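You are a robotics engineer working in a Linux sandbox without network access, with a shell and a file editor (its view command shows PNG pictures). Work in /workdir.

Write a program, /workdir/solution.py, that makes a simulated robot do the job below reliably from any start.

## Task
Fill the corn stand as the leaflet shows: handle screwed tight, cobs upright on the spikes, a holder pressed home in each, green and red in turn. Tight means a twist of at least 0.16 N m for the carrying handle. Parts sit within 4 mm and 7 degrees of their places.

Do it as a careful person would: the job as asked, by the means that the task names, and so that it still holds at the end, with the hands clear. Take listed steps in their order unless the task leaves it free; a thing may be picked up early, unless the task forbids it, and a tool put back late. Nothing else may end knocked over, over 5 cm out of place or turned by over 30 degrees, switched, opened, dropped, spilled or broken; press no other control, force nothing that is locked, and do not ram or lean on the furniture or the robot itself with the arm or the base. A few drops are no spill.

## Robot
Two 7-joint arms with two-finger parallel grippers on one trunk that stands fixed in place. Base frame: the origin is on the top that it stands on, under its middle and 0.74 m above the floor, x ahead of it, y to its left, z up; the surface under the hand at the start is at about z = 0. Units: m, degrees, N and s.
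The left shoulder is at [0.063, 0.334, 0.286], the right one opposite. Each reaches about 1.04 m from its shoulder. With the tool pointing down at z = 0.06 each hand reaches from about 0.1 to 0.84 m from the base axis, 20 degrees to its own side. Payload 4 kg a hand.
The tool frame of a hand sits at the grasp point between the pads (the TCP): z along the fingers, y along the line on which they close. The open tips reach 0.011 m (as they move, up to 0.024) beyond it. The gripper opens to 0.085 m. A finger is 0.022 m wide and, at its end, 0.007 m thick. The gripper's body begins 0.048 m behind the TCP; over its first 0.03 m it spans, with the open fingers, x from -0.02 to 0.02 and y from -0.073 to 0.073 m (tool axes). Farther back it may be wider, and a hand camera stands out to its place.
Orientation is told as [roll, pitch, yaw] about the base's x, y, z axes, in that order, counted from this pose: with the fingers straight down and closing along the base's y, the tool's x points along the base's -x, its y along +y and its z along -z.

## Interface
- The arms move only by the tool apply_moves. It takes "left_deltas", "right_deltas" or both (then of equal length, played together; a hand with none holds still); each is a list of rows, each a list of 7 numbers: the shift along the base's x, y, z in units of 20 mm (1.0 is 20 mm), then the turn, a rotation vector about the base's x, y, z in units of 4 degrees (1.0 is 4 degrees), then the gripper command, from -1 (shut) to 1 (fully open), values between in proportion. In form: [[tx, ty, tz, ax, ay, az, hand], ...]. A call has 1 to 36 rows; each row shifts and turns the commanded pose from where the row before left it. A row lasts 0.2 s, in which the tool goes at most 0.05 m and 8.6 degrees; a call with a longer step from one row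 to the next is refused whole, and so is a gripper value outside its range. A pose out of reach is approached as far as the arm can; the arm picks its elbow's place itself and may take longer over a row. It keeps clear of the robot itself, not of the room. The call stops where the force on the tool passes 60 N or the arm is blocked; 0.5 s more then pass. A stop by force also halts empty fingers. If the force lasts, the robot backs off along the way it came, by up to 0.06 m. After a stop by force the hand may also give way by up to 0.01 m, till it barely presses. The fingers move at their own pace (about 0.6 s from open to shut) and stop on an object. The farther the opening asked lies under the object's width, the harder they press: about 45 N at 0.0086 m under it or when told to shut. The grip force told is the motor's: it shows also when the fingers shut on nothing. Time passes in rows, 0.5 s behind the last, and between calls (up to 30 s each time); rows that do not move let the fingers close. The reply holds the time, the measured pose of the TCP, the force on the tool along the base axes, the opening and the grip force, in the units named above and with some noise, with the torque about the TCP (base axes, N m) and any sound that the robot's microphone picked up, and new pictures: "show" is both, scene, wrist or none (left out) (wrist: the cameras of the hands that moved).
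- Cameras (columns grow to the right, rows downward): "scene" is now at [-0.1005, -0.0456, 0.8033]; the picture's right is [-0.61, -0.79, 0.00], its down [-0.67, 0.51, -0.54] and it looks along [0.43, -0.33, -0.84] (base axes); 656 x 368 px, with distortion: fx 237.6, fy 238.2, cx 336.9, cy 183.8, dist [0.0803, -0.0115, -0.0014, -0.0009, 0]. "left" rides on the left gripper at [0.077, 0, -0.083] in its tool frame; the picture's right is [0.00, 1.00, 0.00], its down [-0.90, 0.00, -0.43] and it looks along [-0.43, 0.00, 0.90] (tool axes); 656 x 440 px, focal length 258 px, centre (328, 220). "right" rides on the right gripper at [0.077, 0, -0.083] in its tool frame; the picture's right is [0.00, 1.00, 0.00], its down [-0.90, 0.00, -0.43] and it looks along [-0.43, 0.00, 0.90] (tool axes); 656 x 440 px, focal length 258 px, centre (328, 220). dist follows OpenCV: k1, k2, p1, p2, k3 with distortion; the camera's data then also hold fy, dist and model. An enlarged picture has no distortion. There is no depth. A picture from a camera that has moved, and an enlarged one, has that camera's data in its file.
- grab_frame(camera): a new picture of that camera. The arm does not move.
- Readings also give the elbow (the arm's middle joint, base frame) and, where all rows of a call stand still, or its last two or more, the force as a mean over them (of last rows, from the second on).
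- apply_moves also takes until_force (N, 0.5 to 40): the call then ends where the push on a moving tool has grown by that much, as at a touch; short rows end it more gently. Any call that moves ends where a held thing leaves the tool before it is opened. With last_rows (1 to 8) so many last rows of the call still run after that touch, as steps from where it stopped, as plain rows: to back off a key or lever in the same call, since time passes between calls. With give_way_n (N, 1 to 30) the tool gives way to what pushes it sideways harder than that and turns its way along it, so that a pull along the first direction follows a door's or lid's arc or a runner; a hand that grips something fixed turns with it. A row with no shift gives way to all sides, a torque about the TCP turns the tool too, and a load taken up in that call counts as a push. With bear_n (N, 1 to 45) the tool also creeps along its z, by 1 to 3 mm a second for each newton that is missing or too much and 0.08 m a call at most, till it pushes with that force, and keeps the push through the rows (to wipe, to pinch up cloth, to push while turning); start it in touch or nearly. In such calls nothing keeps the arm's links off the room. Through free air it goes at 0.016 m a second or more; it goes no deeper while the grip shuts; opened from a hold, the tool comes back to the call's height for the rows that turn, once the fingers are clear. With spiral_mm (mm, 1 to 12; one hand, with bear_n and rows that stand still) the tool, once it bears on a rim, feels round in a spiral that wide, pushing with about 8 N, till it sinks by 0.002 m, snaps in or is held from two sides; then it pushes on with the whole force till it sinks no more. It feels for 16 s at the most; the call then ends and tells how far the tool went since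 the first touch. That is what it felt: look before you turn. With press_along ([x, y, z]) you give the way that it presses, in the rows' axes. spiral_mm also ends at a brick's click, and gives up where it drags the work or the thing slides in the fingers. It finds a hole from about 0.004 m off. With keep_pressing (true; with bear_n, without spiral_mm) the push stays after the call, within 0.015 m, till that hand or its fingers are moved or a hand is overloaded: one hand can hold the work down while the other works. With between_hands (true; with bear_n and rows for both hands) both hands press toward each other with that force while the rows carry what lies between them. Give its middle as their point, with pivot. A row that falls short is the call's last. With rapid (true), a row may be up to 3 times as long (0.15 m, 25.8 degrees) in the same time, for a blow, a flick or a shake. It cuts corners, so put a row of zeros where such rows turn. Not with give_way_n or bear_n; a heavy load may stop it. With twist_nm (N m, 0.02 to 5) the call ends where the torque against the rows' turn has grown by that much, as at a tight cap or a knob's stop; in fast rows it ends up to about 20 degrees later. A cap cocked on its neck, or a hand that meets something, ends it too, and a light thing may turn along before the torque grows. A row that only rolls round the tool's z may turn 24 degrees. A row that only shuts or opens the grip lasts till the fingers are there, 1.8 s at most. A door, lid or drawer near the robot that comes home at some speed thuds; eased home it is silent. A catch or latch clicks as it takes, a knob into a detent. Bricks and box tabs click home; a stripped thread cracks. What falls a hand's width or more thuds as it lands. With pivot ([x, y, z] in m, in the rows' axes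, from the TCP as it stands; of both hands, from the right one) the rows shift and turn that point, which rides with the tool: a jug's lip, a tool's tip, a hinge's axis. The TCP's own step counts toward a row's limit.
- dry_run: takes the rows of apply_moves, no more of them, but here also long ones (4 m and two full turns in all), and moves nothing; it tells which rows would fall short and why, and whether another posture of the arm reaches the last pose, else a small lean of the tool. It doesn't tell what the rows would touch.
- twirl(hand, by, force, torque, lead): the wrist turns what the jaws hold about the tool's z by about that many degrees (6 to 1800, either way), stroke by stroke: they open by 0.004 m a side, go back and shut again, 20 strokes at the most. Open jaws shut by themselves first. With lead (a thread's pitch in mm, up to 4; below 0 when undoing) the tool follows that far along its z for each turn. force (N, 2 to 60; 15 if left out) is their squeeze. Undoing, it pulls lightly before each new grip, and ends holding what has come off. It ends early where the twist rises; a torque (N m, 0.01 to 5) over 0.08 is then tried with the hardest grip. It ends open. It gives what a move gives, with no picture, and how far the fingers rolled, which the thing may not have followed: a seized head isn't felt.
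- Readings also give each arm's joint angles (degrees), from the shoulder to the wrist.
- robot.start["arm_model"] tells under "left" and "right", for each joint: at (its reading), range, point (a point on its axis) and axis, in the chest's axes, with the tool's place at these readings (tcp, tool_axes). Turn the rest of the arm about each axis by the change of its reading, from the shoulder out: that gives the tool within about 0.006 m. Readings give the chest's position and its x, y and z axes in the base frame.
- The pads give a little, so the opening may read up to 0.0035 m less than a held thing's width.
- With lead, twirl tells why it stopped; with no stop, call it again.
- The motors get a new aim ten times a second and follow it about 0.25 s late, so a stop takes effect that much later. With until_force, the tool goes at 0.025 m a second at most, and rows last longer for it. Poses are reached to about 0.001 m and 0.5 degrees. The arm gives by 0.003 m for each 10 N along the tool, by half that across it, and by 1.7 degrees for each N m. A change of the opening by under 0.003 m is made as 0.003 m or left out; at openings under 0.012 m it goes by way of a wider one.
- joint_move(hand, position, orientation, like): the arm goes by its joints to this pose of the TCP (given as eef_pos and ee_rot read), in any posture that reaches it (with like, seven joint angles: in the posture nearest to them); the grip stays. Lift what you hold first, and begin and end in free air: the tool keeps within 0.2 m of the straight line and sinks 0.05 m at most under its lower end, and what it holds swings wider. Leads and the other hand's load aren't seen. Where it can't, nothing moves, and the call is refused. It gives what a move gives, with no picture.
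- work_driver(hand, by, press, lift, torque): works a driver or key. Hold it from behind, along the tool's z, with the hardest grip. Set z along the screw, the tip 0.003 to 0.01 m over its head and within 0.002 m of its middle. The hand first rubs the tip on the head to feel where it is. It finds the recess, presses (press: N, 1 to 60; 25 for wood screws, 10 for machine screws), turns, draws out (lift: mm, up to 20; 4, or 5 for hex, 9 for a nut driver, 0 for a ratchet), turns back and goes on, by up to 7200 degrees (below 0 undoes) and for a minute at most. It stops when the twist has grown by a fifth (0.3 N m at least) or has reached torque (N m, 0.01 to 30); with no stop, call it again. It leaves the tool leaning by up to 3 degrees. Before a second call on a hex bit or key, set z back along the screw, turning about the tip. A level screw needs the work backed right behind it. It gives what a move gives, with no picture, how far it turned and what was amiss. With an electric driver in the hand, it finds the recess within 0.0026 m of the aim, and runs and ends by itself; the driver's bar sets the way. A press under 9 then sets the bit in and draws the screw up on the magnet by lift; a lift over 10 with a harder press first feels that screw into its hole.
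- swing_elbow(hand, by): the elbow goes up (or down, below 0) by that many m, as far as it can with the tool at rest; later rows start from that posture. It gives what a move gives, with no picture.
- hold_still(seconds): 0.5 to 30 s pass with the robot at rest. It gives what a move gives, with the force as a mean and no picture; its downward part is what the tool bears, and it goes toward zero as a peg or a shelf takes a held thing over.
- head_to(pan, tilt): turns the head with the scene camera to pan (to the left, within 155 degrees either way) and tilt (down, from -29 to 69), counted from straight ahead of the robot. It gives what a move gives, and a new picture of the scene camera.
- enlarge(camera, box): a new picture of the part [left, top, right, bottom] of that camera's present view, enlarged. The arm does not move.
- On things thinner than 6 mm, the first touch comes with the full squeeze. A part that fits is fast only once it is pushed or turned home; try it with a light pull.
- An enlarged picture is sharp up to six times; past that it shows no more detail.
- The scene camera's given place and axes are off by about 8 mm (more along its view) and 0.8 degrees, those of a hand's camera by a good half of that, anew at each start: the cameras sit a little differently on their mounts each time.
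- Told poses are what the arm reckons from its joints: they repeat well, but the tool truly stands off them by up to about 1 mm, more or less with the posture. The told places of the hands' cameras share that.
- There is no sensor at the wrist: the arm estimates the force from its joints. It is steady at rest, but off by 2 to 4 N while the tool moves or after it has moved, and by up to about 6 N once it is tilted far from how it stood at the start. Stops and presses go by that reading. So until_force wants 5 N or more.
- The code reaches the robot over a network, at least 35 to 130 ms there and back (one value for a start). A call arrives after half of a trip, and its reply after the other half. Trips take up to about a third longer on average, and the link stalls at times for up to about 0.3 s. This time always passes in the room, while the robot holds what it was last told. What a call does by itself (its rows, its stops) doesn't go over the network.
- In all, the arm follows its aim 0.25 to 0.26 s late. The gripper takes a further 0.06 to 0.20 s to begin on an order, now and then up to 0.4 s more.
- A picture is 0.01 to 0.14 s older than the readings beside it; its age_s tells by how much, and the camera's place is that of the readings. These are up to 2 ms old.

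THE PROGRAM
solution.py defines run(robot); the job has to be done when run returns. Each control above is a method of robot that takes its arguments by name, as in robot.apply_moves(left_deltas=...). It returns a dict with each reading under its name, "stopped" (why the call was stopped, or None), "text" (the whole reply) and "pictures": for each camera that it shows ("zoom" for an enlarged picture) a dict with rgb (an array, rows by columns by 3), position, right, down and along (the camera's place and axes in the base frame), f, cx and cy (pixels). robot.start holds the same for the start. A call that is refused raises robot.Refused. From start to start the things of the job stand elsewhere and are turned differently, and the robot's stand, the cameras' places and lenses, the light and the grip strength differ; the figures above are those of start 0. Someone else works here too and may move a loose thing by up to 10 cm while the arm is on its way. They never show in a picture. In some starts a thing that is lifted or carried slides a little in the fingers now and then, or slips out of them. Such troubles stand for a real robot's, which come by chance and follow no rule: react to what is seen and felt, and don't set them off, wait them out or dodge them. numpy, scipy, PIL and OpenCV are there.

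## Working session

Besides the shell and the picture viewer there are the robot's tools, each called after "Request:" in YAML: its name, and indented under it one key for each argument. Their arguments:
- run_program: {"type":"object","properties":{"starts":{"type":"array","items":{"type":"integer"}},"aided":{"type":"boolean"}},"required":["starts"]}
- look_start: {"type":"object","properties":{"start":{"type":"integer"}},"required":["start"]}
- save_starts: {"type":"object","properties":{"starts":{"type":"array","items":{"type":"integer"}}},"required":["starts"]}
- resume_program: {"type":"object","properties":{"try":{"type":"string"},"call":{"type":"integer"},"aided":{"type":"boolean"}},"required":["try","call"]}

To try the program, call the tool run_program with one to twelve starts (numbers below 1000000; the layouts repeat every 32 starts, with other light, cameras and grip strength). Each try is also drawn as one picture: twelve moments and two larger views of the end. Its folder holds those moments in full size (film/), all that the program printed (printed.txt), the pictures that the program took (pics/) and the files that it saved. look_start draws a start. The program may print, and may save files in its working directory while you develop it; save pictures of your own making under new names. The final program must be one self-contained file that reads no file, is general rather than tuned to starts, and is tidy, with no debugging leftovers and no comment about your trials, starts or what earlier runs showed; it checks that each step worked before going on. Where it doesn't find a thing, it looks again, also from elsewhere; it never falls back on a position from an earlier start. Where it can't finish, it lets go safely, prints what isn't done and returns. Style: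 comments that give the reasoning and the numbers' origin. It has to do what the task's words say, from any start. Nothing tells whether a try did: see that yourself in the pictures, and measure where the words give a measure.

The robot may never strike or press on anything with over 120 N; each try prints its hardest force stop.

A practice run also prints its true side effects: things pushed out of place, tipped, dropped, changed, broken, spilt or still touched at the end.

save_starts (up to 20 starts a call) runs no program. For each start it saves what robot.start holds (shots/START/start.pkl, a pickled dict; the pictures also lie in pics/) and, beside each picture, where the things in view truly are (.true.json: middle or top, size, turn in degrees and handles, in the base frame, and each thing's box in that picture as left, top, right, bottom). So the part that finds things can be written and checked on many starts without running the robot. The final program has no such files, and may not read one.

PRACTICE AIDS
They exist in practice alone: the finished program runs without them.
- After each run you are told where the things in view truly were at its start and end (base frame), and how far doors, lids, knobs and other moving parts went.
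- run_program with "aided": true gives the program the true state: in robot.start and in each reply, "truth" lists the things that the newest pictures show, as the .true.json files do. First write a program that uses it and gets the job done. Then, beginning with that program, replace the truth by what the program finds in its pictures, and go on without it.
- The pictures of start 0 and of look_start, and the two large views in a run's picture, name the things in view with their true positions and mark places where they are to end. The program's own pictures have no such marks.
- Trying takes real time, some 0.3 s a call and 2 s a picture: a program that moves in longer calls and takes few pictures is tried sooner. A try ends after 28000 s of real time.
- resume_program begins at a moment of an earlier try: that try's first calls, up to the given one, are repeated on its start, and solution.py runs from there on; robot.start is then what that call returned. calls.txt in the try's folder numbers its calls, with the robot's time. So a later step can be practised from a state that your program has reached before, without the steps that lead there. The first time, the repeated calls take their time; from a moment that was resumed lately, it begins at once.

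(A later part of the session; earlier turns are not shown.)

Request:
run_program:
  starts: [0,1,3,4,5,8,11,12,13,17,19,30]
  aided: true

```text
start 0: the program ran to its end; ended at 23 s after 15 calls; force stops 0; side effects: none; picture: runs/012_start0/film.png
truly, at the start (base frame, m): corn stand middle [0.338, -0.382, 0.02], turned -5.0 degrees; corn cob middle [0.192, -0.054, 0.038], turned -88.0 degrees; corn cob middle [0.194, -0.122, 0.038], turned -48.0 degrees; corn cob middle [0.197, -0.19, 0.038], turned -8.0 degrees; corn cob middle [0.274, -0.051, 0.038], turned 32.0 degrees; corn cob middle [0.279, -0.187, 0.038], turned 72.0 degrees; corn cob middle [0.356, -0.049, 0.038], turned 112.0 degrees; corn cob middle [0.358, -0.117, 0.038], turned 152.0 degrees; corn cob middle [0.361, -0.185, 0.038], turned -168.0 degrees; carrying handle middle [0.37, -0.61, 0.101], turned 90.0 degrees; green corn holder middle [0.078, -0.517, 0.01], turned -102.0 degrees; green corn holder middle [0.171, -0.395, 0.01], turned -7.0 degrees; green corn holder middle [0.479, -0.603, 0.01], turned -100.0 degrees; green corn holder middle [0.089, -0.445, 0.01], turned -148.0 degrees; red corn holder middle [0.164, -0.63, 0.01], turned -171.0 degrees; red corn holder middle [0.14, -0.724, 0.01], turned 161.0 degrees
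truly, at the end (base frame, m): corn stand middle [0.338, -0.382, 0.02], turned -5.0 degrees; corn cob middle [0.192, -0.054, 0.038], turned -88.0 degrees; corn cob middle [0.194, -0.122, 0.038], turned -48.0 degrees; corn cob middle [0.197, -0.19, 0.038], turned -8.0 degrees; corn cob middle [0.274, -0.051, 0.038], turned 32.0 degrees; corn cob middle [0.279, -0.187, 0.038], turned 72.0 degrees; corn cob middle [0.356, -0.049, 0.038], turned 112.0 degrees; corn cob middle [0.358, -0.117, 0.038], turned 152.0 degrees; corn cob middle [0.361, -0.185, 0.038], turned -168.0 degrees; green corn holder middle [0.078, -0.517, 0.01], turned -102.0 degrees; green corn holder middle [0.171, -0.395, 0.01], turned -7.0 degrees; green corn holder middle [0.479, -0.603, 0.01], turned -100.0 degrees; green corn holder middle [0.089, -0.445, 0.01], turned -148.0 degrees; red corn holder middle [0.164, -0.63, 0.01], turned -171.0 degrees; red corn holder middle [0.14, -0.724, 0.01], turned 161.0 degrees; red corn holder middle [0.159, -0.302, 0.01], turned -115.0 degrees
None [0.3984 0.4532 0.3716] [ -3.2   6.1  19.4  88.4  -1.9  85.8 143.2]
None [ 0.061  -0.6902  0.4004] [-83.5   6.    7.3  82.9  -0.6  91.1 -89.2]
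None [-90.   -2.5   0.   98.6   0.   58.9   0. ] [-82.4  -2.8   7.4  98.8   0.6  58.8  -0.3] 11.8 [array([ 0.0021, -0.0011, -0.0004]), array([ 0.0776, -0.0179,  0.1572])]
None [-65.    4.2   0.   85.1   0.   80.8   0. ] [-67.6   4.4  -2.8  84.8   0.4  81.   -0.5] 13.9 [array([0.0011, 0.0012, 0.0004]), array([-0.0843, -0.0406,  0.0895])]
None [-40.   -2.5   0.   98.6   0.   58.9  -0. ] [-38.2  -2.5   1.7  98.6   0.3  58.9  -0.2] 15.9 [array([0.0017, 0.0009, 0.0004]), array([-0.0965, -0.0505,  0.0632])]
None [-10.    4.2   0.   85.1   0.   80.8   0. ] [-11.4   4.1  -1.5  85.1   0.2  80.6  -0.2] 18.2 [array([-0.0004,  0.001 ,  0.0001]), array([-0.0402,  0.0089, -0.1142])]
None [20.  -2.5  0.  98.6  0.  58.9  0. ] [18.4 -2.5 -1.4 98.7 -0.1 58.7  0.3] 20.5 [array([-0.0005,  0.001 ,  0.0005]), array([ 0.0331, -0.0953, -0.002 ])]
None [50.   4.2  0.  85.1  0.  80.8  0. ] [45.7  4.3 -4.4 84.9  0.2 80.8  0.2] 22.8 [array([-0.0018,  0.0005,  0.0002]), array([ 0.0692, -0.0529, -0.0644])]

start 1: the program ran to its end; ended at 26 s after 15 calls; force stops 0; side effects: none; picture: runs/012_start1/film.png
truly, at the start (base frame, m): corn stand middle [0.31, -0.57, 0.02], turned -90.0 degrees; corn cob middle [0.278, -0.255, 0.038], turned -92.0 degrees; corn cob middle [0.276, -0.323, 0.038], turned -52.0 degrees; corn cob middle [0.274, -0.391, 0.038], turned -12.0 degrees; corn cob middle [0.36, -0.258, 0.038], turned 28.0 degrees; corn cob middle [0.356, -0.394, 0.038], turned 68.0 degrees; corn cob middle [0.442, -0.26, 0.038], turned 108.0 degrees; corn cob middle [0.44, -0.328, 0.038], turned 148.0 degrees; corn cob middle [0.438, -0.396, 0.038], turned -172.0 degrees; carrying handle middle [0.37, -0.81, 0.101], turned 90.0 degrees; green corn holder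 middle [0.473, -0.525, 0.01], turned 3.0 degrees; green corn holder middle [0.118, -0.941, 0.01], turned -118.0 degrees; green corn holder middle [0.141, -0.812, 0.01], turned -114.0 degrees; green corn holder middle [0.453, -0.775, 0.01], turned -45.0 degrees; red corn holder middle [0.255, -0.832, 0.033], turned -144.0 degrees; red corn holder middle [0.31, -0.939, 0.01], turned 57.0 degrees
truly, at the end (base frame, m): corn stand middle [0.31, -0.57, 0.02], turned -90.0 degrees; corn cob middle [0.278, -0.255, 0.038], turned -92.0 degrees; corn cob middle [0.276, -0.323, 0.038], turned -52.0 degrees; corn cob middle [0.274, -0.391, 0.038], turned -12.0 degrees; corn cob middle [0.36, -0.258, 0.038], turned 28.0 degrees; corn cob middle [0.356, -0.394, 0.038], turned 68.0 degrees; corn cob middle [0.442, -0.26, 0.038], turned 108.0 degrees; corn cob middle [0.44, -0.328, 0.038], turned 148.0 degrees; corn cob middle [0.438, -0.396, 0.038], turned -172.0 degrees; carrying handle middle [0.37, -0.81, 0.101], turned 90.0 degrees; green corn holder middle [0.473, -0.525, 0.01], turned 3.0 degrees; green corn holder middle [0.118, -0.941, 0.01], turned -118.0 degrees; green corn holder middle [0.141, -0.812, 0.01], turned -114.0 degrees; green corn holder middle [0.453, -0.775, 0.01], turned -45.0 degrees; red corn holder middle [0.255, -0.832, 0.033], turned -144.0 degrees; red corn holder middle [0.31, -0.939, 0.01], turned 57.0 degrees
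None [0.3988 0.4527 0.3543] [-16.9   6.4   3.5  91.   -0.2  82.4 139.7]
None [ 0.4003 -0.4473  0.4003] [  30.6    8.    59.3   84.3   -7.    91.4 -151.8]
None [50.   4.2  0.  85.1  0.  80.8 -0. ] [55.4  4.1  6.3 85.1 -0.6 81.   0.9] 15.6 [array([-0.0005,  0.0023, -0.0004]), array([-0.0177,  0.019 , -0.0114])]
None [20.  -2.5  0.  98.6  0.  58.9  0. ] [19.6 -2.2  0.2 98.2 -0.4 59.4  0.7] 18.0 [array([-0.0003,  0.0018,  0.0003]), array([ 0.0115, -0.0994,  0.0468])]
None [-10.    4.2   0.   85.1   0.   80.8   0. ] [-8.2  4.1  2.3 85.1 -0.2 80.8  0.3] 20.1 [array([0.0007, 0.0017, 0.0004]), array([0.0169, 0.0004, 0.0959])]
None [-40.   -2.5   0.   98.6   0.   58.9  -0. ] [-39.1  -2.6   1.2  98.8  -0.1  58.7   0.2] 22.2 [array([ 0.0013,  0.001 , -0.0001]), array([ 0.0163, -0.0141, -0.0291])]
None [-65.    4.2   0.   85.1   0.   80.8   0. ] [-62.    4.1   3.5  85.1  -0.2  80.8   0.5] 24.3 [array([0.0017, 0.0004, 0.0001]), array([ 0.0225, -0.032 ,  0.0785])]
None [-90.   -2.5   0.   98.6   0.   58.9   0. ] [-85.5  -2.7   4.8  99.   -0.1  58.6   0.6] 26.2 [array([ 0.0015, -0.0013,  0.0009]), array([-0.1076, -0.0201,  0.0047])]

start 3: the program ran to its end; ended at 23 s after 15 calls; force stops 0; side effects: none; picture: runs/012_start3/film.png
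truly, at the start (base frame, m): corn stand middle [0.31, -0.57, 0.02], turned -90.0 degrees; corn cob middle [0.238, -0.237, 0.038], turned -90.0 degrees; corn cob middle [0.238, -0.305, 0.038], turned -50.0 degrees; corn cob middle [0.238, -0.373, 0.038], turned -10.0 degrees; corn cob middle [0.32, -0.237, 0.038], turned 30.0 degrees; corn cob middle [0.32, -0.373, 0.038], turned 70.0 degrees; corn cob middle [0.402, -0.237, 0.038], turned 110.0 degrees; corn cob middle [0.402, -0.305, 0.038], turned 150.0 degrees; corn cob middle [0.402, -0.373, 0.038], turned -170.0 degrees; carrying handle middle [0.37, -0.81, 0.101], turned 90.0 degrees; green corn holder middle [0.146, -0.626, 0.01], turned -60.0 degrees; green corn holder middle [0.222, -0.948, 0.01], turned -62.0 degrees; green corn holder middle [0.079, -0.79, 0.01], turned -143.0 degrees; green corn holder middle [0.297, -0.739, 0.033], turned 130.0 degrees; red corn holder middle [0.465, -0.597, 0.01], turned -34.0 degrees; red corn holder middle [0.082, -0.704, 0.01], turned -172.0 degrees
truly, at the end (base frame, m): corn stand middle [0.31, -0.57, 0.02], turned -90.0 degrees; corn cob middle [0.238, -0.237, 0.038], turned -90.0 degrees; corn cob middle [0.238, -0.305, 0.038], turned -50.0 degrees; corn cob middle [0.238, -0.373, 0.038], turned -10.0 degrees; corn cob middle [0.32, -0.237, 0.038], turned 30.0 degrees; corn cob middle [0.32, -0.373, 0.038], turned 70.0 degrees; corn cob middle [0.402, -0.237, 0.038], turned 110.0 degrees; corn cob middle [0.402, -0.305, 0.038], turned 150.0 degrees; corn cob middle [0.402, -0.373, 0.038], turned -170.0 degrees; green corn holder middle [0.146, -0.626, 0.01], turned -60.0 degrees; green corn holder middle [0.222, -0.948, 0.01], turned -62.0 degrees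; green corn holder middle [0.079, -0.79, 0.01], turned -143.0 degrees; red corn holder middle [0.465, -0.597, 0.01], turned -34.0 degrees; red corn holder middle [0.082, -0.704, 0.01], turned -172.0 degrees; red corn holder middle [0.465, -0.683, 0.01], turned 125.0 degrees; small sheet pan middle [0.345, 0.396, 0.006], turned -90.0 degrees
None [0.399  0.4519 0.3799] [-17.8   6.2   2.5  86.5  -0.3  87.2 145.5]
None [ 0.1737 -0.6714  0.4001] [ -41.9    6.1   34.4   83.8   -3.5   91.  -103.8]
None [-90.   -2.5   0.   98.6   0.   58.9   0. ] [-78.   -2.8  11.4  98.9   1.   58.9  -0.9] 12.0 [array([ 0.0013, -0.0021,  0.0001]), array([-0.0516, -0.0613, -0.1044])]
None [-65.    4.2   0.   85.1   0.   80.8   0. ] [-64.    3.9   1.3  85.3  -0.1  80.5   0.1] 14.1 [array([ 0.0016,  0.0004, -0.0006]), array([ 0.0943,  0.0366, -0.0028])]
None [-40.   -2.5   0.   98.6   0.   58.9  -0. ] [-50.2  -2.1  -9.7  98.2  -0.4  59.    0.7] 16.0 [array([-0.0003,  0.0024,  0.    ]), array([ 0.033 , -0.0682,  0.0299])]
None [-10.    4.2   0.   85.1   0.   80.8   0. ] [-11.4   4.1  -1.4  85.2   0.1  80.6  -0.1] 18.6 [array([0.0003, 0.0015, 0.0003]), array([-0.0347, -0.0942,  0.0032])]
None [20.  -2.5  0.  98.6  0.  58.9  0. ] [17.7 -2.3 -1.9 98.4 -0.4 59.1  0.5] 20.7 [array([-0.0008,  0.0009, -0.    ]), array([-0.0198, -0.0069, -0.0679])]
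None [50.   4.2  0.  85.1  0.  80.8 -0. ] [46.   4.3 -4.5 85.   0.7 80.7 -0.6] 22.9 [array([-0.0017,  0.    ,  0.0001]), array([-0.0362, -0.0177, -0.04  ])]

start 4: the program ran to its end; ended at 25 s after 15 calls; force stops 0; side effects: none; picture: runs/012_start4/film.png
truly, at the start (base frame, m): corn stand middle [0.308, -0.366, 0.02], turned -90.0 degrees; corn cob middle [0.277, -0.06, 0.038], turned -88.0 degrees; corn cob middle [0.28, -0.128, 0.038], turned -48.0 degrees; corn cob middle [0.283, -0.196, 0.038], turned -8.0 degrees; corn cob middle [0.359, -0.057, 0.038], turned 32.0 degrees; corn cob middle [0.365, -0.192, 0.038], turned 72.0 degrees; corn cob middle [0.441, -0.053, 0.038], turned 112.0 degrees; corn cob middle [0.444, -0.121, 0.038], turned 152.0 degrees; corn cob middle [0.447, -0.189, 0.038], turned -168.0 degrees; carrying handle middle [0.37, -0.61, 0.101], turned 90.0 degrees; green corn holder middle [0.467, -0.532, 0.01], turned -89.0 degrees; green corn holder middle [0.475, -0.393, 0.01], turned 179.0 degrees; green corn holder middle [0.376, -0.773, 0.01], turned -126.0 degrees; red corn holder middle [0.305, -0.542, 0.033], turned 90.0 degrees; red corn holder middle [0.239, -0.811, 0.01], turned -110.0 degrees; red corn holder middle [0.09, -0.717, 0.01], turned 148.0 degrees
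truly, at the end (base frame, m): corn stand middle [0.308, -0.366, 0.02], turned -90.0 degrees; corn cob middle [0.277, -0.06, 0.038], turned -88.0 degrees; corn cob middle [0.28, -0.128, 0.038], turned -48.0 degrees; corn cob middle [0.283, -0.196, 0.038], turned -8.0 degrees; corn cob middle [0.359, -0.057, 0.038], turned 32.0 degrees; corn cob middle [0.365, -0.192, 0.038], turned 72.0 degrees; corn cob middle [0.441, -0.053, 0.038], turned 112.0 degrees; corn cob middle [0.444, -0.121, 0.038], turned 152.0 degrees; corn cob middle [0.447, -0.189, 0.038], turned -168.0 degrees; green corn holder middle [0.467, -0.532, 0.01], turned -89.0 degrees; green corn holder middle [0.475, -0.393, 0.01], turned 179.0 degrees; green corn holder middle [0.178, -0.549, 0.01], turned 164.0 degrees; red corn holder middle [0.305, -0.542, 0.033], turned 90.0 degrees; red corn holder middle [0.239, -0.811, 0.01], turned -110.0 degrees; red corn holder middle [0.09, -0.717, 0.01], turned 148.0 degrees; biscuit leaflet middle [0.619, 0.36, 0.133], turned -90.0 degrees
None [0.3988 0.4522 0.38  ] [-13.6   6.2   7.4  86.5  -0.8  87.4 130.9]
None [ 0.3506 -0.542   0.3996] [ -17.     5.8   22.2   83.6   -2.2   90.8 -140.9]
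None [-90.   -2.5   0.   98.6   0.   58.9   0. ] [-86.4  -2.5   3.8  98.6  -0.1  59.    0. ] 13.8 [array([ 0.0009, -0.0011,  0.0003]), array([-0.0059, -0.007 , -0.0667])]
None [-65.    4.2   0.   85.    0.   80.8   0. ] [-63.3   4.2   1.9  85.1  -0.2  80.8   0.2] 15.9 [array([ 0.0008, -0.0002,  0.0002]), array([-0.0996, -0.0172, -0.0046])]
None [-40.   -2.5   0.   98.6   0.   58.9  -0. ] [-49.7  -2.2  -9.1  98.3  -0.6  58.9   0.7] 17.9 [array([-0.0004,  0.0023,  0.0003]), array([-0.0506,  0.0078,  0.0939])]
None [-10.    4.2   0.   85.    0.   80.8   0. ] [-13.    4.3  -3.2  85.    0.3  80.7  -0.1] 20.6 [array([-0.0004,  0.0017,  0.0001]), array([ 0.0433, -0.0007,  0.1112])]
None [20.  -2.5  0.  98.6  0.  58.9  0. ] [19.5 -2.4 -0.4 98.6  0.  58.8  0.3] 22.8 [array([-0.0004,  0.001 ,  0.0005]), array([ 0.0844, -0.0761, -0.0138])]
None [50.   4.2  0.  85.   0.  80.8  0. ] [45.5  4.3 -4.6 85.   0.2 80.6 -0.2] 25.1 [array([-0.002 ,  0.0003,  0.0006]), array([0.001 , 0.0217, 0.0474])]

start 5: the program ran to its end; ended at 22 s after 15 calls; force stops 0; side effects: none; picture: runs/012_start5/film.png
truly, at the start (base frame, m): corn stand middle [0.09, -0.634, 0.02], turned -90.0 degrees; corn cob middle [0.198, -0.296, 0.038], turned -98.0 degrees; corn cob middle [0.188, -0.364, 0.038], turned -58.0 degrees; corn cob middle [0.178, -0.431, 0.038], turned -18.0 degrees; corn cob middle [0.279, -0.309, 0.038], turned 22.0 degrees; corn cob middle [0.259, -0.443, 0.038], turned 62.0 degrees; corn cob middle [0.361, -0.321, 0.038], turned 102.0 degrees; corn cob middle [0.351, -0.388, 0.038], turned 142.0 degrees; corn cob middle [0.341, -0.455, 0.038], turned -178.0 degrees; carrying handle middle [0.32, -0.86, 0.101], turned 90.0 degrees; green corn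 holder middle [0.247, -0.536, 0.01], turned -116.0 degrees; green corn holder middle [0.316, -0.655, 0.01], turned 100.0 degrees; green corn holder middle [0.378, -0.724, 0.01], turned 104.0 degrees; red corn holder middle [0.288, -0.719, 0.01], turned 82.0 degrees; red corn holder middle [0.414, -0.614, 0.01], turned -7.0 degrees; red corn holder middle [0.051, -0.806, 0.01], turned -111.0 degrees
truly, at the end (base frame, m): corn stand middle [0.09, -0.634, 0.02], turned -90.0 degrees; corn cob middle [0.198, -0.296, 0.038], turned -98.0 degrees; corn cob middle [0.188, -0.364, 0.038], turned -58.0 degrees; corn cob middle [0.178, -0.431, 0.038], turned -18.0 degrees; corn cob middle [0.279, -0.309, 0.038], turned 22.0 degrees; corn cob middle [0.259, -0.443, 0.038], turned 62.0 degrees; corn cob middle [0.361, -0.321, 0.038], turned 102.0 degrees; corn cob middle [0.351, -0.388, 0.038], turned 142.0 degrees; corn cob middle [0.341, -0.455, 0.038], turned -178.0 degrees; carrying handle middle [0.32, -0.86, 0.101], turned 90.0 degrees; green corn holder middle [0.247, -0.536, 0.01], turned -116.0 degrees; green corn holder middle [0.342, -1.022, 0.01], turned 77.0 degrees; red corn holder middle [0.269, -0.993, 0.01], turned -75.0 degrees; red corn holder middle [0.414, -0.614, 0.01], turned -7.0 degrees; red corn holder middle [0.051, -0.806, 0.01], turned -111.0 degrees; fried chicken round middle [0.33, -0.076, 0.013], turned 75.0 degrees
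None [0.3989 0.4527 0.3802] [-10.6   6.   10.9  86.7  -1.2  87.3 132.8]
None [ 0.0665 -0.6889  0.3997] [-70.2   5.7  21.7  83.8  -2.1  90.7 -88.2]
None [-90.   -2.5   0.   98.6   0.   58.9   0. ] [-86.7  -2.6   3.5  98.7  -0.1  58.8   0.2] 11.4 [array([ 0.0012, -0.0007, -0.0004]), array([-0.0043, -0.0078,  0.0107])]
None [-65.    4.2   0.   85.1   0.   80.8  -0. ] [-63.4   4.1   1.9  85.   -0.2  81.    0.3] 13.3 [array([ 0.0014,  0.0001, -0.0005]), array([-0.0031,  0.0124, -0.0035])]
None [-40.   -2.5   0.   98.6   0.   58.9  -0. ] [-49.8  -2.1  -9.3  98.1  -0.4  59.2   0.6] 15.3 [array([-0.0003,  0.0023, -0.0003]), array([-0.0095, -0.0289,  0.0196])]
None [-10.    4.2   0.   85.1   0.   80.8   0. ] [-14.5   4.2  -4.7  85.1   0.4  80.6  -0.3] 17.9 [array([-0.0006,  0.0021,  0.0003]), array([0.0059, 0.0134, 0.1129])]
None [20.  -2.5  0.  98.6  0.  58.9  0. ] [18.3 -2.4 -1.7 98.4  0.1 59.1 -0.2] 19.9 [array([-0.0007,  0.0012, -0.0001]), array([-0.0378,  0.0919,  0.0303])]
None [50.   4.2  0.  85.1  0.  80.8 -0. ] [47.8  4.4 -2.2 84.7  0.2 81.   0.3] 22.2 [array([-0.0019,  0.0004,  0.0002]), array([-0.0123, -0.0102, -0.0031])]

start 8: the program ran to its end; ended at 24 s after 15 calls; force stops 0; side effects: none; picture: runs/012_start8/film.png
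truly, at the start (base frame, m): corn stand middle [0.26, -0.37, 0.02], turned -90.0 degrees; corn cob middle [0.16, -0.064, 0.038], turned -89.0 degrees; corn cob middle [0.161, -0.132, 0.038], turned -49.0 degrees; corn cob middle [0.161, -0.2, 0.038], turned -9.0 degrees; corn cob middle [0.242, -0.063, 0.038], turned 31.0 degrees; corn cob middle [0.243, -0.199, 0.038], turned 71.0 degrees; corn cob middle [0.324, -0.062, 0.038], turned 111.0 degrees; corn cob middle [0.325, -0.13, 0.038], turned 151.0 degrees; corn cob middle [0.325, -0.198, 0.038], turned -169.0 degrees; carrying handle middle [0.32, -0.61, 0.101], turned 90.0 degrees; green corn holder middle [0.06, -0.705, 0.01], turned -168.0 degrees; green corn holder middle [0.414, -0.415, 0.01], turned 154.0 degrees; green corn holder middle [0.088, -0.541, 0.01], turned -134.0 degrees; red corn holder middle [0.354, -0.742, 0.01], turned -35.0 degrees; red corn holder middle [0.04, -0.601, 0.01], turned 163.0 degrees; red corn holder middle [0.406, -0.564, 0.01], turned -65.0 degrees
truly, at the end (base frame, m): corn stand middle [0.26, -0.37, 0.02], turned -90.0 degrees; corn cob middle [0.16, -0.064, 0.038], turned -89.0 degrees; corn cob middle [0.161, -0.132, 0.038], turned -49.0 degrees; corn cob middle [0.161, -0.2, 0.038], turned -9.0 degrees; corn cob middle [0.242, -0.063, 0.038], turned 31.0 degrees; corn cob middle [0.243, -0.199, 0.038], turned 71.0 degrees; corn cob middle [0.324, -0.062, 0.038], turned 111.0 degrees; corn cob middle [0.325, -0.13, 0.038], turned 151.0 degrees; corn cob middle [0.325, -0.198, 0.038], turned -169.0 degrees; green corn holder middle [0.06, -0.705, 0.01], turned -168.0 degrees; green corn holder middle [0.205, -0.588, 0.033], turned 90.0 degrees; green corn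 holder middle [0.414, -0.415, 0.01], turned 154.0 degrees; green corn holder middle [0.088, -0.541, 0.01], turned -134.0 degrees; red corn holder middle [0.354, -0.742, 0.01], turned -35.0 degrees; red corn holder middle [0.04, -0.601, 0.01], turned 163.0 degrees; red corn holder middle [0.406, -0.564, 0.01], turned -65.0 degrees
None [0.3977 0.4538 0.3801] [  9.8   6.3  34.9  87.3  -3.9  87.6 139.4]
None [ 0.3858 -0.4828  0.4   ] [  15.5    6.6   47.5   84.2   -4.9   91.  -148.3]
None [50.   4.2  0.  85.1  0.  80.8 -0. ] [46.4  4.4 -4.1 84.9  0.7 80.9 -0.5] 13.2 [array([-0.0013,  0.0003,  0.0005]), array([ 0.069 , -0.0515, -0.0377])]
None [20.  -2.5  0.  98.6  0.  58.9  0. ] [29.5 -2.9  9.4 98.9  0.4 58.8 -0.1] 15.3 [array([0.0013, 0.0021, 0.    ]), array([-0.047 ,  0.0479,  0.0791])]
None [-10.    4.2   0.   85.1   0.   80.8   0. ] [-6.2  3.9  4.6 85.4 -0.6 80.6  0.9] 18.0 [array([ 0.0014,  0.0012, -0.    ]), array([-0.0278,  0.0208,  0.1135])]
None [-40.   -2.5   0.   98.6   0.   58.9  -0. ] [-36.6  -2.6   3.9  98.6  -0.4  59.    0.7] 20.2 [array([ 0.0016,  0.0005, -0.0004]), array([ 0.0579,  0.0795, -0.0698])]
None [-65.    4.2   0.   85.1   0.   80.8   0. ] [-62.5   4.1   3.2  85.2  -0.5  80.8   0.7] 22.3 [array([ 0.0018, -0.0003,  0.0003]), array([-0.0632, -0.0803, -0.0694])]
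None [-90.   -2.5   0.   98.6   0.   58.9   0. ] [-88.   -2.6   2.2  98.6   0.1  58.9   0.2] 24.3 [array([ 0.0021, -0.0005, -0.0003]), array([0.0979, 0.0062, 0.0638])]

start 11: the program ran to its end; ended at 24 s after 15 calls; force stops 0; side effects: none; picture: runs/012_start11/film.png
truly, at the start (base frame, m): corn stand middle [0.31, -0.57, 0.02], turned -90.0 degrees; corn cob middle [0.246, -0.243, 0.038], turned -88.0 degrees; corn cob middle [0.248, -0.311, 0.038], turned -48.0 degrees; corn cob middle [0.25, -0.379, 0.038], turned -8.0 degrees; corn cob middle [0.327, -0.241, 0.038], turned 32.0 degrees; corn cob middle [0.332, -0.376, 0.038], turned 72.0 degrees; corn cob middle [0.409, -0.238, 0.038], turned 112.0 degrees; corn cob middle [0.412, -0.306, 0.038], turned 152.0 degrees; corn cob middle [0.414, -0.374, 0.038], turned -168.0 degrees; carrying handle middle [0.381, -0.817, 0.101], turned 89.0 degrees; green corn holder middle [0.469, -0.545, 0.01], turned -123.0 degrees; green corn holder middle [0.211, -0.735, 0.01], turned -165.0 degrees; green corn holder middle [0.143, -0.574, 0.01], turned -107.0 degrees; green corn holder middle [0.473, -0.885, 0.01], turned -76.0 degrees; red corn holder middle [0.463, -0.667, 0.01], turned 56.0 degrees; red corn holder middle [0.162, -0.663, 0.01], turned -47.0 degrees
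truly, at the end (base frame, m): corn stand middle [0.31, -0.57, 0.02], turned -90.0 degrees; corn cob middle [0.246, -0.243, 0.038], turned -88.0 degrees; corn cob middle [0.248, -0.311, 0.038], turned -48.0 degrees; corn cob middle [0.25, -0.379, 0.038], turned -8.0 degrees; corn cob middle [0.327, -0.241, 0.038], turned 32.0 degrees; corn cob middle [0.332, -0.376, 0.038], turned 72.0 degrees; corn cob middle [0.409, -0.238, 0.038], turned 112.0 degrees; corn cob middle [0.412, -0.306, 0.038], turned 152.0 degrees; corn cob middle [0.414, -0.374, 0.038], turned -168.0 degrees; green corn holder middle [0.469, -0.545, 0.01], turned -123.0 degrees; green corn holder middle [0.143, -0.574, 0.01], turned -107.0 degrees; red corn holder middle [0.463, -0.667, 0.01], turned 56.0 degrees; red corn holder middle [0.162, -0.663, 0.01], turned -47.0 degrees; red corn holder middle [0.465, -0.722, 0.01], turned -50.0 degrees; red corn holder middle [0.177, -0.856, 0.01], turned -94.0 degrees; small sheet pan middle [0.345, 0.396, 0.006], turned -90.0 degrees
None [0.3986 0.4536 0.3676] [ -3.9   6.1  18.5  89.1  -1.8  85.  143. ]
None [ 0.1706 -0.6721  0.3999] [ -60.7    5.7   13.3   83.5   -1.3   90.7 -106.1]
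None [-90.   -2.5   0.   98.5   0.   58.9   0. ] [-84.1  -2.6   6.   98.7  -0.1  59.    0.1] 12.9 [array([ 0.0007, -0.0015,  0.0003]), array([-0.0143, -0.0338, -0.1179])]
None [-65.    4.2   0.   85.    0.   80.8  -0. ] [-69.1   4.2  -4.4  85.1   0.3  80.6  -0.5] 14.8 [array([0.0004, 0.0009, 0.0001]), array([ 0.0059,  0.0152, -0.0747])]
None [-40.   -2.5   0.   98.5   0.   58.9  -0. ] [-39.9  -2.4   0.2  98.4   0.1  59.1  -0.2] 16.9 [array([ 0.0011,  0.0013, -0.0001]), array([ 0.0053, -0.0043,  0.0708])]
None [-10.    4.2   0.   85.    0.   80.8   0. ] [-10.3   4.1  -0.4  85.1   0.2  80.6  -0.3] 19.2 [array([-0.0002,  0.0011, -0.0002]), array([-0.0595,  0.1131, -0.0363])]
None [20.  -2.5  0.  98.5  0.  58.9  0. ] [19.4 -2.5 -0.5 98.6 -0.1 58.8  0.4] 21.4 [array([-0.0005,  0.0007, -0.0001]), array([-0.0835, -0.0311, -0.036 ])]
None [50.   4.2  0.  85.   0.  80.8  0. ] [47.   4.3 -3.  84.9  0.2 80.8 -0.1] 23.5 [array([-0.0019,  0.0009,  0.0001]), array([0.0318, 0.0468, 0.0271])]

start 12: the program ran to its end; ended at 25 s after 15 calls; force stops 0; side effects: none; picture: runs/012_start12/film.png
truly, at the start (base frame, m): corn stand middle [0.282, -0.373, 0.02], turned -90.0 degrees; corn cob middle [0.276, -0.06, 0.038], turned -88.0 degrees; corn cob middle [0.278, -0.128, 0.038], turned -48.0 degrees; corn cob middle [0.28, -0.196, 0.038], turned -8.0 degrees; corn cob middle [0.358, -0.057, 0.038], turned 32.0 degrees; corn cob middle [0.362, -0.193, 0.038], turned 72.0 degrees; corn cob middle [0.44, -0.055, 0.038], turned 112.0 degrees; corn cob middle [0.442, -0.123, 0.038], turned 152.0 degrees; corn cob middle [0.444, -0.191, 0.038], turned -168.0 degrees; carrying handle middle [0.37, -0.61, 0.101], turned 90.0 degrees; green corn holder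 middle [0.325, -0.754, 0.01], turned 5.0 degrees; green corn holder middle [0.152, -0.738, 0.01], turned 152.0 degrees; green corn holder middle [0.455, -0.545, 0.01], turned 129.0 degrees; green corn holder middle [0.489, -0.714, 0.01], turned -45.0 degrees; red corn holder middle [0.442, -0.413, 0.01], turned 171.0 degrees; red corn holder middle [0.451, -0.629, 0.01], turned -164.0 degrees
truly, at the end (base frame, m): corn stand middle [0.282, -0.373, 0.02], turned -90.0 degrees; corn cob middle [0.276, -0.06, 0.038], turned -88.0 degrees; corn cob middle [0.278, -0.128, 0.038], turned -48.0 degrees; corn cob middle [0.28, -0.196, 0.038], turned -8.0 degrees; corn cob middle [0.358, -0.057, 0.038], turned 32.0 degrees; corn cob middle [0.362, -0.193, 0.038], turned 72.0 degrees; corn cob middle [0.44, -0.055, 0.038], turned 112.0 degrees; corn cob middle [0.442, -0.123, 0.038], turned 152.0 degrees; corn cob middle [0.444, -0.191, 0.038], turned -168.0 degrees; carrying handle middle [0.37, -0.61, 0.101], turned 90.0 degrees; green corn holder middle [0.325, -0.754, 0.01], turned 5.0 degrees; green corn holder middle [0.152, -0.738, 0.01], turned 152.0 degrees; green corn holder middle [0.455, -0.545, 0.01], turned 129.0 degrees; green corn holder middle [0.489, -0.714, 0.01], turned -45.0 degrees; red corn holder middle [0.128, -0.518, 0.01], turned -168.0 degrees; red corn holder middle [0.442, -0.413, 0.01], turned 171.0 degrees
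None [0.3981 0.4522 0.3804] [ -1.2   6.   21.4  86.9  -2.   87.6 135.5]
None [ 0.3929 -0.4665  0.3996] [  19.1    6.8   48.6   84.3   -5.2   91.  -150.8]
None [50.   4.2  0.  85.1  0.  80.8  0. ] [47.8  4.4 -2.2 84.8  0.3 81.  -0.1] 14.1 [array([-0.0017,  0.0006,  0.    ]), array([0.0075, 0.0142, 0.0922])]
None [20.  -2.5  0.  98.6  0.  58.9  0. ] [20.1 -2.5  0.6 98.6 -0.5 58.8  0.5] 16.3 [array([-0.0004,  0.0011, -0.0002]), array([-0.0719,  0.0831,  0.0271])]
None [-10.    4.2   0.   85.1   0.   80.8   0. ] [-8.7  4.2  1.6 85.1  0.  80.7  0.1] 18.4 [array([0.0005, 0.0013, 0.0005]), array([ 0.0357, -0.005 , -0.0201])]
None [-40.   -2.5   0.   98.6   0.   58.9  -0. ] [-36.7  -2.6   3.5  98.7   0.   58.9   0.1] 20.6 [array([0.0014, 0.0005, 0.0001]), array([ 0.0465, -0.0454, -0.0097])]
None [-65.    4.2   0.   85.1   0.   80.8   0. ] [-62.6   4.1   2.8  85.1  -0.2  80.9   0.3] 22.7 [array([ 0.0012, -0.0004,  0.0002]), array([ 0.0261, -0.0449, -0.0055])]
None [-90.   -2.5   0.   98.6   0.   58.9   0. ] [-86.2  -2.5   3.9  98.6   0.2  59.    0. ] 24.6 [array([ 0.0016, -0.001 ,  0.0005]), array([-0.1058, -0.0287, -0.0249])]

start 13: the program ran to its end; ended at 25 s after 15 calls; force stops 0; side effects: none; picture: runs/012_start13/film.png
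truly, at the start (base frame, m): corn stand middle [0.308, -0.568, 0.02], turned -92.0 degrees; corn cob middle [0.272, -0.243, 0.038], turned -94.0 degrees; corn cob middle [0.267, -0.311, 0.038], turned -54.0 degrees; corn cob middle [0.261, -0.379, 0.038], turned -14.0 degrees; corn cob middle [0.354, -0.249, 0.038], turned 26.0 degrees; corn cob middle [0.343, -0.385, 0.038], turned 66.0 degrees; corn cob middle [0.435, -0.256, 0.038], turned 106.0 degrees; corn cob middle [0.43, -0.323, 0.038], turned 146.0 degrees; corn cob middle [0.425, -0.391, 0.038], turned -174.0 degrees; carrying handle middle [0.37, -0.81, 0.101], turned 90.0 degrees; green corn holder middle [0.486, -0.613, 0.01], turned -48.0 degrees; green corn holder middle [0.459, -0.781, 0.01], turned 131.0 degrees; green corn holder middle [0.14, -0.644, 0.01], turned -170.0 degrees; green corn holder middle [0.092, -0.795, 0.01], turned 171.0 degrees; red corn holder middle [0.502, -0.907, 0.01], turned -58.0 degrees; red corn holder middle [0.485, -0.722, 0.01], turned 143.0 degrees
truly, at the end (base frame, m): corn stand middle [0.308, -0.568, 0.02], turned -92.0 degrees; corn cob middle [0.272, -0.243, 0.038], turned -94.0 degrees; corn cob middle [0.267, -0.311, 0.038], turned -54.0 degrees; corn cob middle [0.261, -0.379, 0.038], turned -14.0 degrees; corn cob middle [0.354, -0.249, 0.038], turned 26.0 degrees; corn cob middle [0.343, -0.385, 0.038], turned 66.0 degrees; corn cob middle [0.435, -0.256, 0.038], turned 106.0 degrees; corn cob middle [0.43, -0.323, 0.038], turned 146.0 degrees; corn cob middle [0.425, -0.391, 0.038], turned -174.0 degrees; carrying handle middle [0.37, -0.81, 0.101], turned 90.0 degrees; green corn holder middle [0.486, -0.613, 0.01], turned -48.0 degrees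; green corn holder middle [0.459, -0.781, 0.01], turned 131.0 degrees; green corn holder middle [0.14, -0.644, 0.01], turned -170.0 degrees; green corn holder middle [0.092, -0.795, 0.01], turned 171.0 degrees; red corn holder middle [0.502, -0.907, 0.01], turned -58.0 degrees; red corn holder middle [0.485, -0.722, 0.01], turned 143.0 degrees
None [0.3989 0.4517 0.3799] [ 12.    6.4  36.7  87.4  -3.7  87.4 132.4]
None [ 0.3922 -0.4677  0.3998] [   8.9    6.2   36.4   84.    -3.7   90.9 -152.4]
None [50.   4.2  0.  85.1  0.  80.7 -0. ] [44.7  4.3 -5.4 85.   0.2 80.8 -0.1] 14.2 [array([-0.0016,  0.0007,  0.0003]), array([ 0.1099,  0.0042, -0.0321])]
None [20.  -2.5  0.  98.6  0.  58.9  0. ] [28.2 -2.8  7.9 98.9  0.8 58.7 -0.5] 16.4 [array([ 0.0005,  0.002 , -0.0002]), array([-0.0099,  0.077 , -0.0273])]
None [-10.    4.2   0.   85.1   0.   80.7   0. ] [-6.   4.1  4.8 85.1 -0.5 80.9  0.9] 18.9 [array([ 0.0018,  0.001 , -0.0002]), array([-0.0167, -0.0828, -0.0059])]
None [-40.   -2.5   0.   98.6   0.   58.9  -0. ] [-38.3  -2.6   2.1  98.6  -0.2  59.    0.6] 21.2 [array([ 0.0016,  0.0006, -0.0003]), array([ 0.0382, -0.0323,  0.0172])]
None [-65.    4.2   0.   85.1   0.   80.7   0. ] [-63.    4.    2.6  85.2  -0.5  80.7   0.7] 23.4 [array([ 0.0007, -0.0001, -0.0001]), array([ 0.0069,  0.002 , -0.1674])]
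None [-90.   -2.5   0.   98.6   0.   58.9   0. ] [-88.   -2.5   2.5  98.7  -0.4  58.9   1. ] 25.3 [array([ 0.001 , -0.0007,  0.0005]), array([-0.0979, -0.0055, -0.1241])]

start 17: the program ran to its end; ended at 25 s after 15 calls; force stops 0; side effects: none; picture: runs/012_start17/film.png
truly, at the start (base frame, m): corn stand middle [0.31, -0.37, 0.02], turned -90.0 degrees; corn cob middle [0.225, -0.054, 0.038], turned -87.0 degrees; corn cob middle [0.229, -0.122, 0.038], turned -47.0 degrees; corn cob middle [0.232, -0.19, 0.038], turned -7.0 degrees; corn cob middle [0.307, -0.05, 0.038], turned 33.0 degrees; corn cob middle [0.314, -0.186, 0.038], turned 73.0 degrees; corn cob middle [0.389, -0.046, 0.038], turned 113.0 degrees; corn cob middle [0.392, -0.114, 0.038], turned 153.0 degrees; corn cob middle [0.396, -0.182, 0.038], turned -167.0 degrees; carrying handle middle [0.37, -0.61, 0.101], turned 90.0 degrees; green corn holder middle [0.424, -0.524, 0.01], turned 172.0 degrees; green corn holder middle [0.464, -0.434, 0.01], turned -116.0 degrees; green corn holder middle [0.063, -0.654, 0.01], turned -88.0 degrees; green corn holder middle [0.333, -0.77, 0.01], turned -170.0 degrees; red corn holder middle [0.251, -0.765, 0.01], turned 173.0 degrees; red corn holder middle [0.477, -0.514, 0.01], turned 68.0 degrees
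truly, at the end (base frame, m): corn stand middle [0.31, -0.37, 0.02], turned -90.0 degrees; corn cob middle [0.225, -0.054, 0.038], turned -87.0 degrees; corn cob middle [0.229, -0.122, 0.038], turned -47.0 degrees; corn cob middle [0.232, -0.19, 0.038], turned -7.0 degrees; corn cob middle [0.307, -0.05, 0.038], turned 33.0 degrees; corn cob middle [0.314, -0.186, 0.038], turned 73.0 degrees; corn cob middle [0.389, -0.046, 0.038], turned 113.0 degrees; corn cob middle [0.392, -0.114, 0.038], turned 153.0 degrees; corn cob middle [0.396, -0.182, 0.038], turned -167.0 degrees; carrying handle middle [0.37, -0.61, 0.101], turned 90.0 degrees; green corn holder middle [0.424, -0.524, 0.01], turned 172.0 degrees; green corn holder middle [0.464, -0.434, 0.01], turned -116.0 degrees; green corn holder middle [0.063, -0.654, 0.01], turned -88.0 degrees; green corn holder middle [0.333, -0.77, 0.01], turned -170.0 degrees; red corn holder middle [0.251, -0.765, 0.01], turned 173.0 degrees; red corn holder middle [0.182, -0.602, 0.01], turned -127.0 degrees
None [0.397  0.4531 0.3803] [-13.5   5.8   7.8  86.9  -0.9  87.2 144.9]
None [ 0.388  -0.4771  0.4002] [   9.5    6.2   39.2   84.    -3.9   91.  -150.6]
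None [50.   4.2  0.  85.1  0.  80.8  0. ] [48.1  4.4 -2.1 84.8  0.5 81.1 -0.4] 14.0 [array([-0.0015,  0.0007,  0.0006]), array([ 0.1206, -0.0046, -0.0262])]
None [20.  -2.5  0.  98.6  0.  58.9  0. ] [20.  -2.5  0.3 98.6 -0.3 58.9  0.3] 16.2 [array([-0.0002,  0.0008, -0.0007]), array([-0.0035, -0.0003, -0.0558])]
None [-10.    4.2   0.   85.1   0.   80.8   0. ] [-8.1  4.1  2.5 85.2 -0.4 80.7  0.7] 18.4 [array([0.0006, 0.001 , 0.0002]), array([-0.0002,  0.0059,  0.0167])]
None [-40.   -2.5   0.   98.6   0.   58.9  -0. ] [-36.6  -2.5   3.7  98.5  -0.1  59.1   0.6] 20.7 [array([0.0015, 0.0009, 0.0002]), array([ 0.0609, -0.0559,  0.0048])]
None [-65.    4.2   0.   85.1   0.   80.8   0. ] [-61.9   4.1   3.7  85.1  -0.3  80.8   0.5] 22.7 [array([ 0.0017, -0.0001,  0.0001]), array([ 0.0293, -0.043 , -0.0061])]
None [-90.   -2.5   0.   98.6   0.   58.9   0. ] [-87.   -2.7   3.2  98.9   0.   58.7   0.2] 24.8 [array([ 0.0017, -0.0007,  0.0007]), array([-0.1039, -0.0246, -0.0422])]

start 19: the program ran to its end; ended at 23 s after 15 calls; force stops 0; side effects: none; picture: runs/012_start19/film.png
truly, at the start (base frame, m): corn stand middle [0.31, -0.37, 0.02], turned -90.0 degrees; corn cob middle [0.202, -0.044, 0.038], turned -88.0 degrees; corn cob middle [0.204, -0.112, 0.038], turned -48.0 degrees; corn cob middle [0.206, -0.18, 0.038], turned -8.0 degrees; corn cob middle [0.284, -0.042, 0.038], turned 32.0 degrees; corn cob middle [0.288, -0.178, 0.038], turned 72.0 degrees; corn cob middle [0.366, -0.039, 0.038], turned 112.0 degrees; corn cob middle [0.368, -0.107, 0.038], turned 152.0 degrees; corn cob middle [0.37, -0.175, 0.038], turned -168.0 degrees; carrying handle middle [0.37, -0.61, 0.101], turned 90.0 degrees; green corn holder middle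 [0.141, -0.735, 0.01], turned -10.0 degrees; green corn holder middle [0.088, -0.447, 0.01], turned -111.0 degrees; green corn holder middle [0.477, -0.697, 0.01], turned -36.0 degrees; green corn holder middle [0.178, -0.542, 0.01], turned -44.0 degrees; red corn holder middle [0.444, -0.549, 0.01], turned -34.0 degrees; red corn holder middle [0.098, -0.575, 0.01], turned -171.0 degrees
truly, at the end (base frame, m): corn stand middle [0.31, -0.37, 0.02], turned -90.0 degrees; corn cob middle [0.202, -0.044, 0.038], turned -88.0 degrees; corn cob middle [0.204, -0.112, 0.038], turned -48.0 degrees; corn cob middle [0.206, -0.18, 0.038], turned -8.0 degrees; corn cob middle [0.284, -0.042, 0.038], turned 32.0 degrees; corn cob middle [0.288, -0.178, 0.038], turned 72.0 degrees; corn cob middle [0.366, -0.039, 0.038], turned 112.0 degrees; corn cob middle [0.368, -0.107, 0.038], turned 152.0 degrees; corn cob middle [0.37, -0.175, 0.038], turned -168.0 degrees; green corn holder middle [0.141, -0.735, 0.01], turned -10.0 degrees; green corn holder middle [0.088, -0.447, 0.01], turned -111.0 degrees; green corn holder middle [0.178, -0.542, 0.01], turned -44.0 degrees; red corn holder middle [0.444, -0.549, 0.01], turned -34.0 degrees; red corn holder middle [0.098, -0.575, 0.01], turned -171.0 degrees; red corn holder middle [0.389, -0.479, 0.01], turned -6.0 degrees; biscuit leaflet middle [0.619, 0.36, 0.133], turned -90.0 degrees
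None [0.3977 0.452  0.3803] [ -1.1   5.9  21.8  87.1  -2.3  87.4 134.5]
None [ 0.0672 -0.6894  0.4006] [-69.2   5.8  22.8  83.5  -2.3  91.  -88. ]
None [-90.   -2.5   0.   98.6   0.   58.9   0. ] [-85.5  -2.6   4.5  98.8   0.2  58.7   0.2] 11.7 [array([ 0.0009, -0.0003, -0.    ]), array([-0.0082,  0.0108, -0.0498])]
None [-65.    4.2   0.   85.1   0.   80.8   0. ] [-70.3   4.2  -5.8  85.1   0.7  80.5  -0.4] 13.7 [array([ 0.001,  0.002, -0.   ]), array([ 0.0243,  0.0024, -0.0176])]
None [-40.   -2.5   0.   98.6   0.   58.9  -0. ] [-38.5  -2.5   1.6  98.6   0.2  58.9   0.3] 15.9 [array([0.0013, 0.0013, 0.0002]), array([ 0.056 , -0.0494, -0.0792])]
None [-10.    4.2   0.   85.1   0.   80.8   0. ] [-11.4   4.2  -1.3  85.1   0.1  80.6   0. ] 18.2 [array([-0.0002,  0.002 ,  0.0002]), array([0.0049, 0.0002, 0.0047])]
None [20.  -2.5  0.  98.6  0.  58.9  0. ] [17.7 -2.5 -2.1 98.6 -0.1 58.7  0.3] 20.3 [array([-0.0011,  0.0012, -0.0003]), array([-0.0912,  0.0709,  0.0561])]
None [50.   4.2  0.  85.1  0.  80.8 -0. ] [46.9  4.1 -3.  85.1  0.1 80.6  0.1] 22.6 [array([-0.0022,  0.0005, -0.0003]), array([-0.0799,  0.0693,  0.0284])]

start 30: the program ran to its end; ended at 24 s after 15 calls; force stops 0; side effects: none; picture: runs/012_start30/film.png
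truly, at the start (base frame, m): corn stand middle [0.31, -0.37, 0.02], turned -90.0 degrees; corn cob middle [0.278, -0.055, 0.038], turned -87.0 degrees; corn cob middle [0.282, -0.123, 0.038], turned -47.0 degrees; corn cob middle [0.286, -0.191, 0.038], turned -7.0 degrees; corn cob middle [0.36, -0.051, 0.038], turned 33.0 degrees; corn cob middle [0.367, -0.186, 0.038], turned 73.0 degrees; corn cob middle [0.442, -0.046, 0.038], turned 113.0 degrees; corn cob middle [0.445, -0.114, 0.038], turned 153.0 degrees; corn cob middle [0.449, -0.182, 0.038], turned -167.0 degrees; carrying handle middle [0.37, -0.61, 0.101], turned 90.0 degrees; green corn holder middle [0.042, -0.489, 0.01], turned 172.0 degrees; green corn holder middle [0.152, -0.478, 0.01], turned 127.0 degrees; green corn holder middle [0.458, -0.587, 0.01], turned 66.0 degrees; green corn holder middle [0.463, -0.733, 0.01], turned -116.0 degrees; red corn holder middle [0.134, -0.402, 0.01], turned -106.0 degrees; red corn holder middle [0.255, -0.633, 0.033], turned 54.0 degrees
truly, at the end (base frame, m): corn stand middle [0.31, -0.37, 0.02], turned -90.0 degrees; corn cob middle [0.278, -0.055, 0.038], turned -87.0 degrees; corn cob middle [0.282, -0.123, 0.038], turned -47.0 degrees; corn cob middle [0.286, -0.191, 0.038], turned -7.0 degrees; corn cob middle [0.36, -0.051, 0.038], turned 33.0 degrees; corn cob middle [0.367, -0.186, 0.038], turned 73.0 degrees; corn cob middle [0.442, -0.046, 0.038], turned 113.0 degrees; corn cob middle [0.445, -0.114, 0.038], turned 153.0 degrees; corn cob middle [0.449, -0.182, 0.038], turned -167.0 degrees; green corn holder middle [0.042, -0.489, 0.01], turned 172.0 degrees; green corn holder middle [0.152, -0.478, 0.01], turned 127.0 degrees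; green corn holder middle [0.458, -0.587, 0.01], turned 66.0 degrees; red corn holder middle [0.134, -0.402, 0.01], turned -106.0 degrees; red corn holder middle [0.391, -0.505, 0.01], turned -121.0 degrees; red corn holder middle [0.082, -0.685, 0.01], turned 175.0 degrees; biscuit leaflet middle [0.619, 0.36, 0.133], turned -90.0 degrees
None [0.3987 0.4522 0.3801] [  5.7   6.2  29.4  87.1  -2.9  87.5 134.5]
None [ 0.1719 -0.672   0.3999] [ -53.7    5.8   21.1   83.5   -2.1   90.9 -105.3]
None [-90.   -2.5   0.   98.6   0.   58.9   0. ] [-83.8  -2.8   6.   98.9   0.5  58.7  -0.2] 12.6 [array([ 0.0014, -0.0012,  0.0004]), array([-0.0148, -0.029 , -0.0219])]
None [-65.    4.2   0.   85.1   0.   80.8   0. ] [-68.9   4.4  -4.1  84.8   0.3  80.9   0. ] 14.7 [array([ 0.0008,  0.0016, -0.0001]), array([0.004 , 0.0177, 0.0163])]
None [-40.   -2.5   0.   98.6   0.   58.9  -0. ] [-39.1  -2.5   1.1  98.7  -0.1  58.9   0.3] 16.8 [array([0.0014, 0.0006, 0.0005]), array([-0.011 , -0.1214, -0.0202])]
None [-10.    4.2   0.   85.1   0.   80.8   0. ] [-10.2   4.2  -0.1  84.9   0.   80.9   0.4] 19.1 [array([ 0.0003,  0.0012, -0.0001]), array([ 0.0612, -0.0107, -0.0937])]
None [20.  -2.5  0.  98.6  0.  58.9  0. ] [18.7 -2.7 -1.1 98.8 -0.1 58.6  0.2] 21.4 [array([-0.0007,  0.0015, -0.0001]), array([0.0357, 0.0125, 0.031 ])]
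None [50.   4.2  0.  85.1  0.  80.8  0. ] [46.8  4.1 -3.6 85.1  0.5 80.5 -0.3] 23.6 [array([-0.0017,  0.0002, -0.    ]), array([-0.0887,  0.064 , -0.0244])]
```

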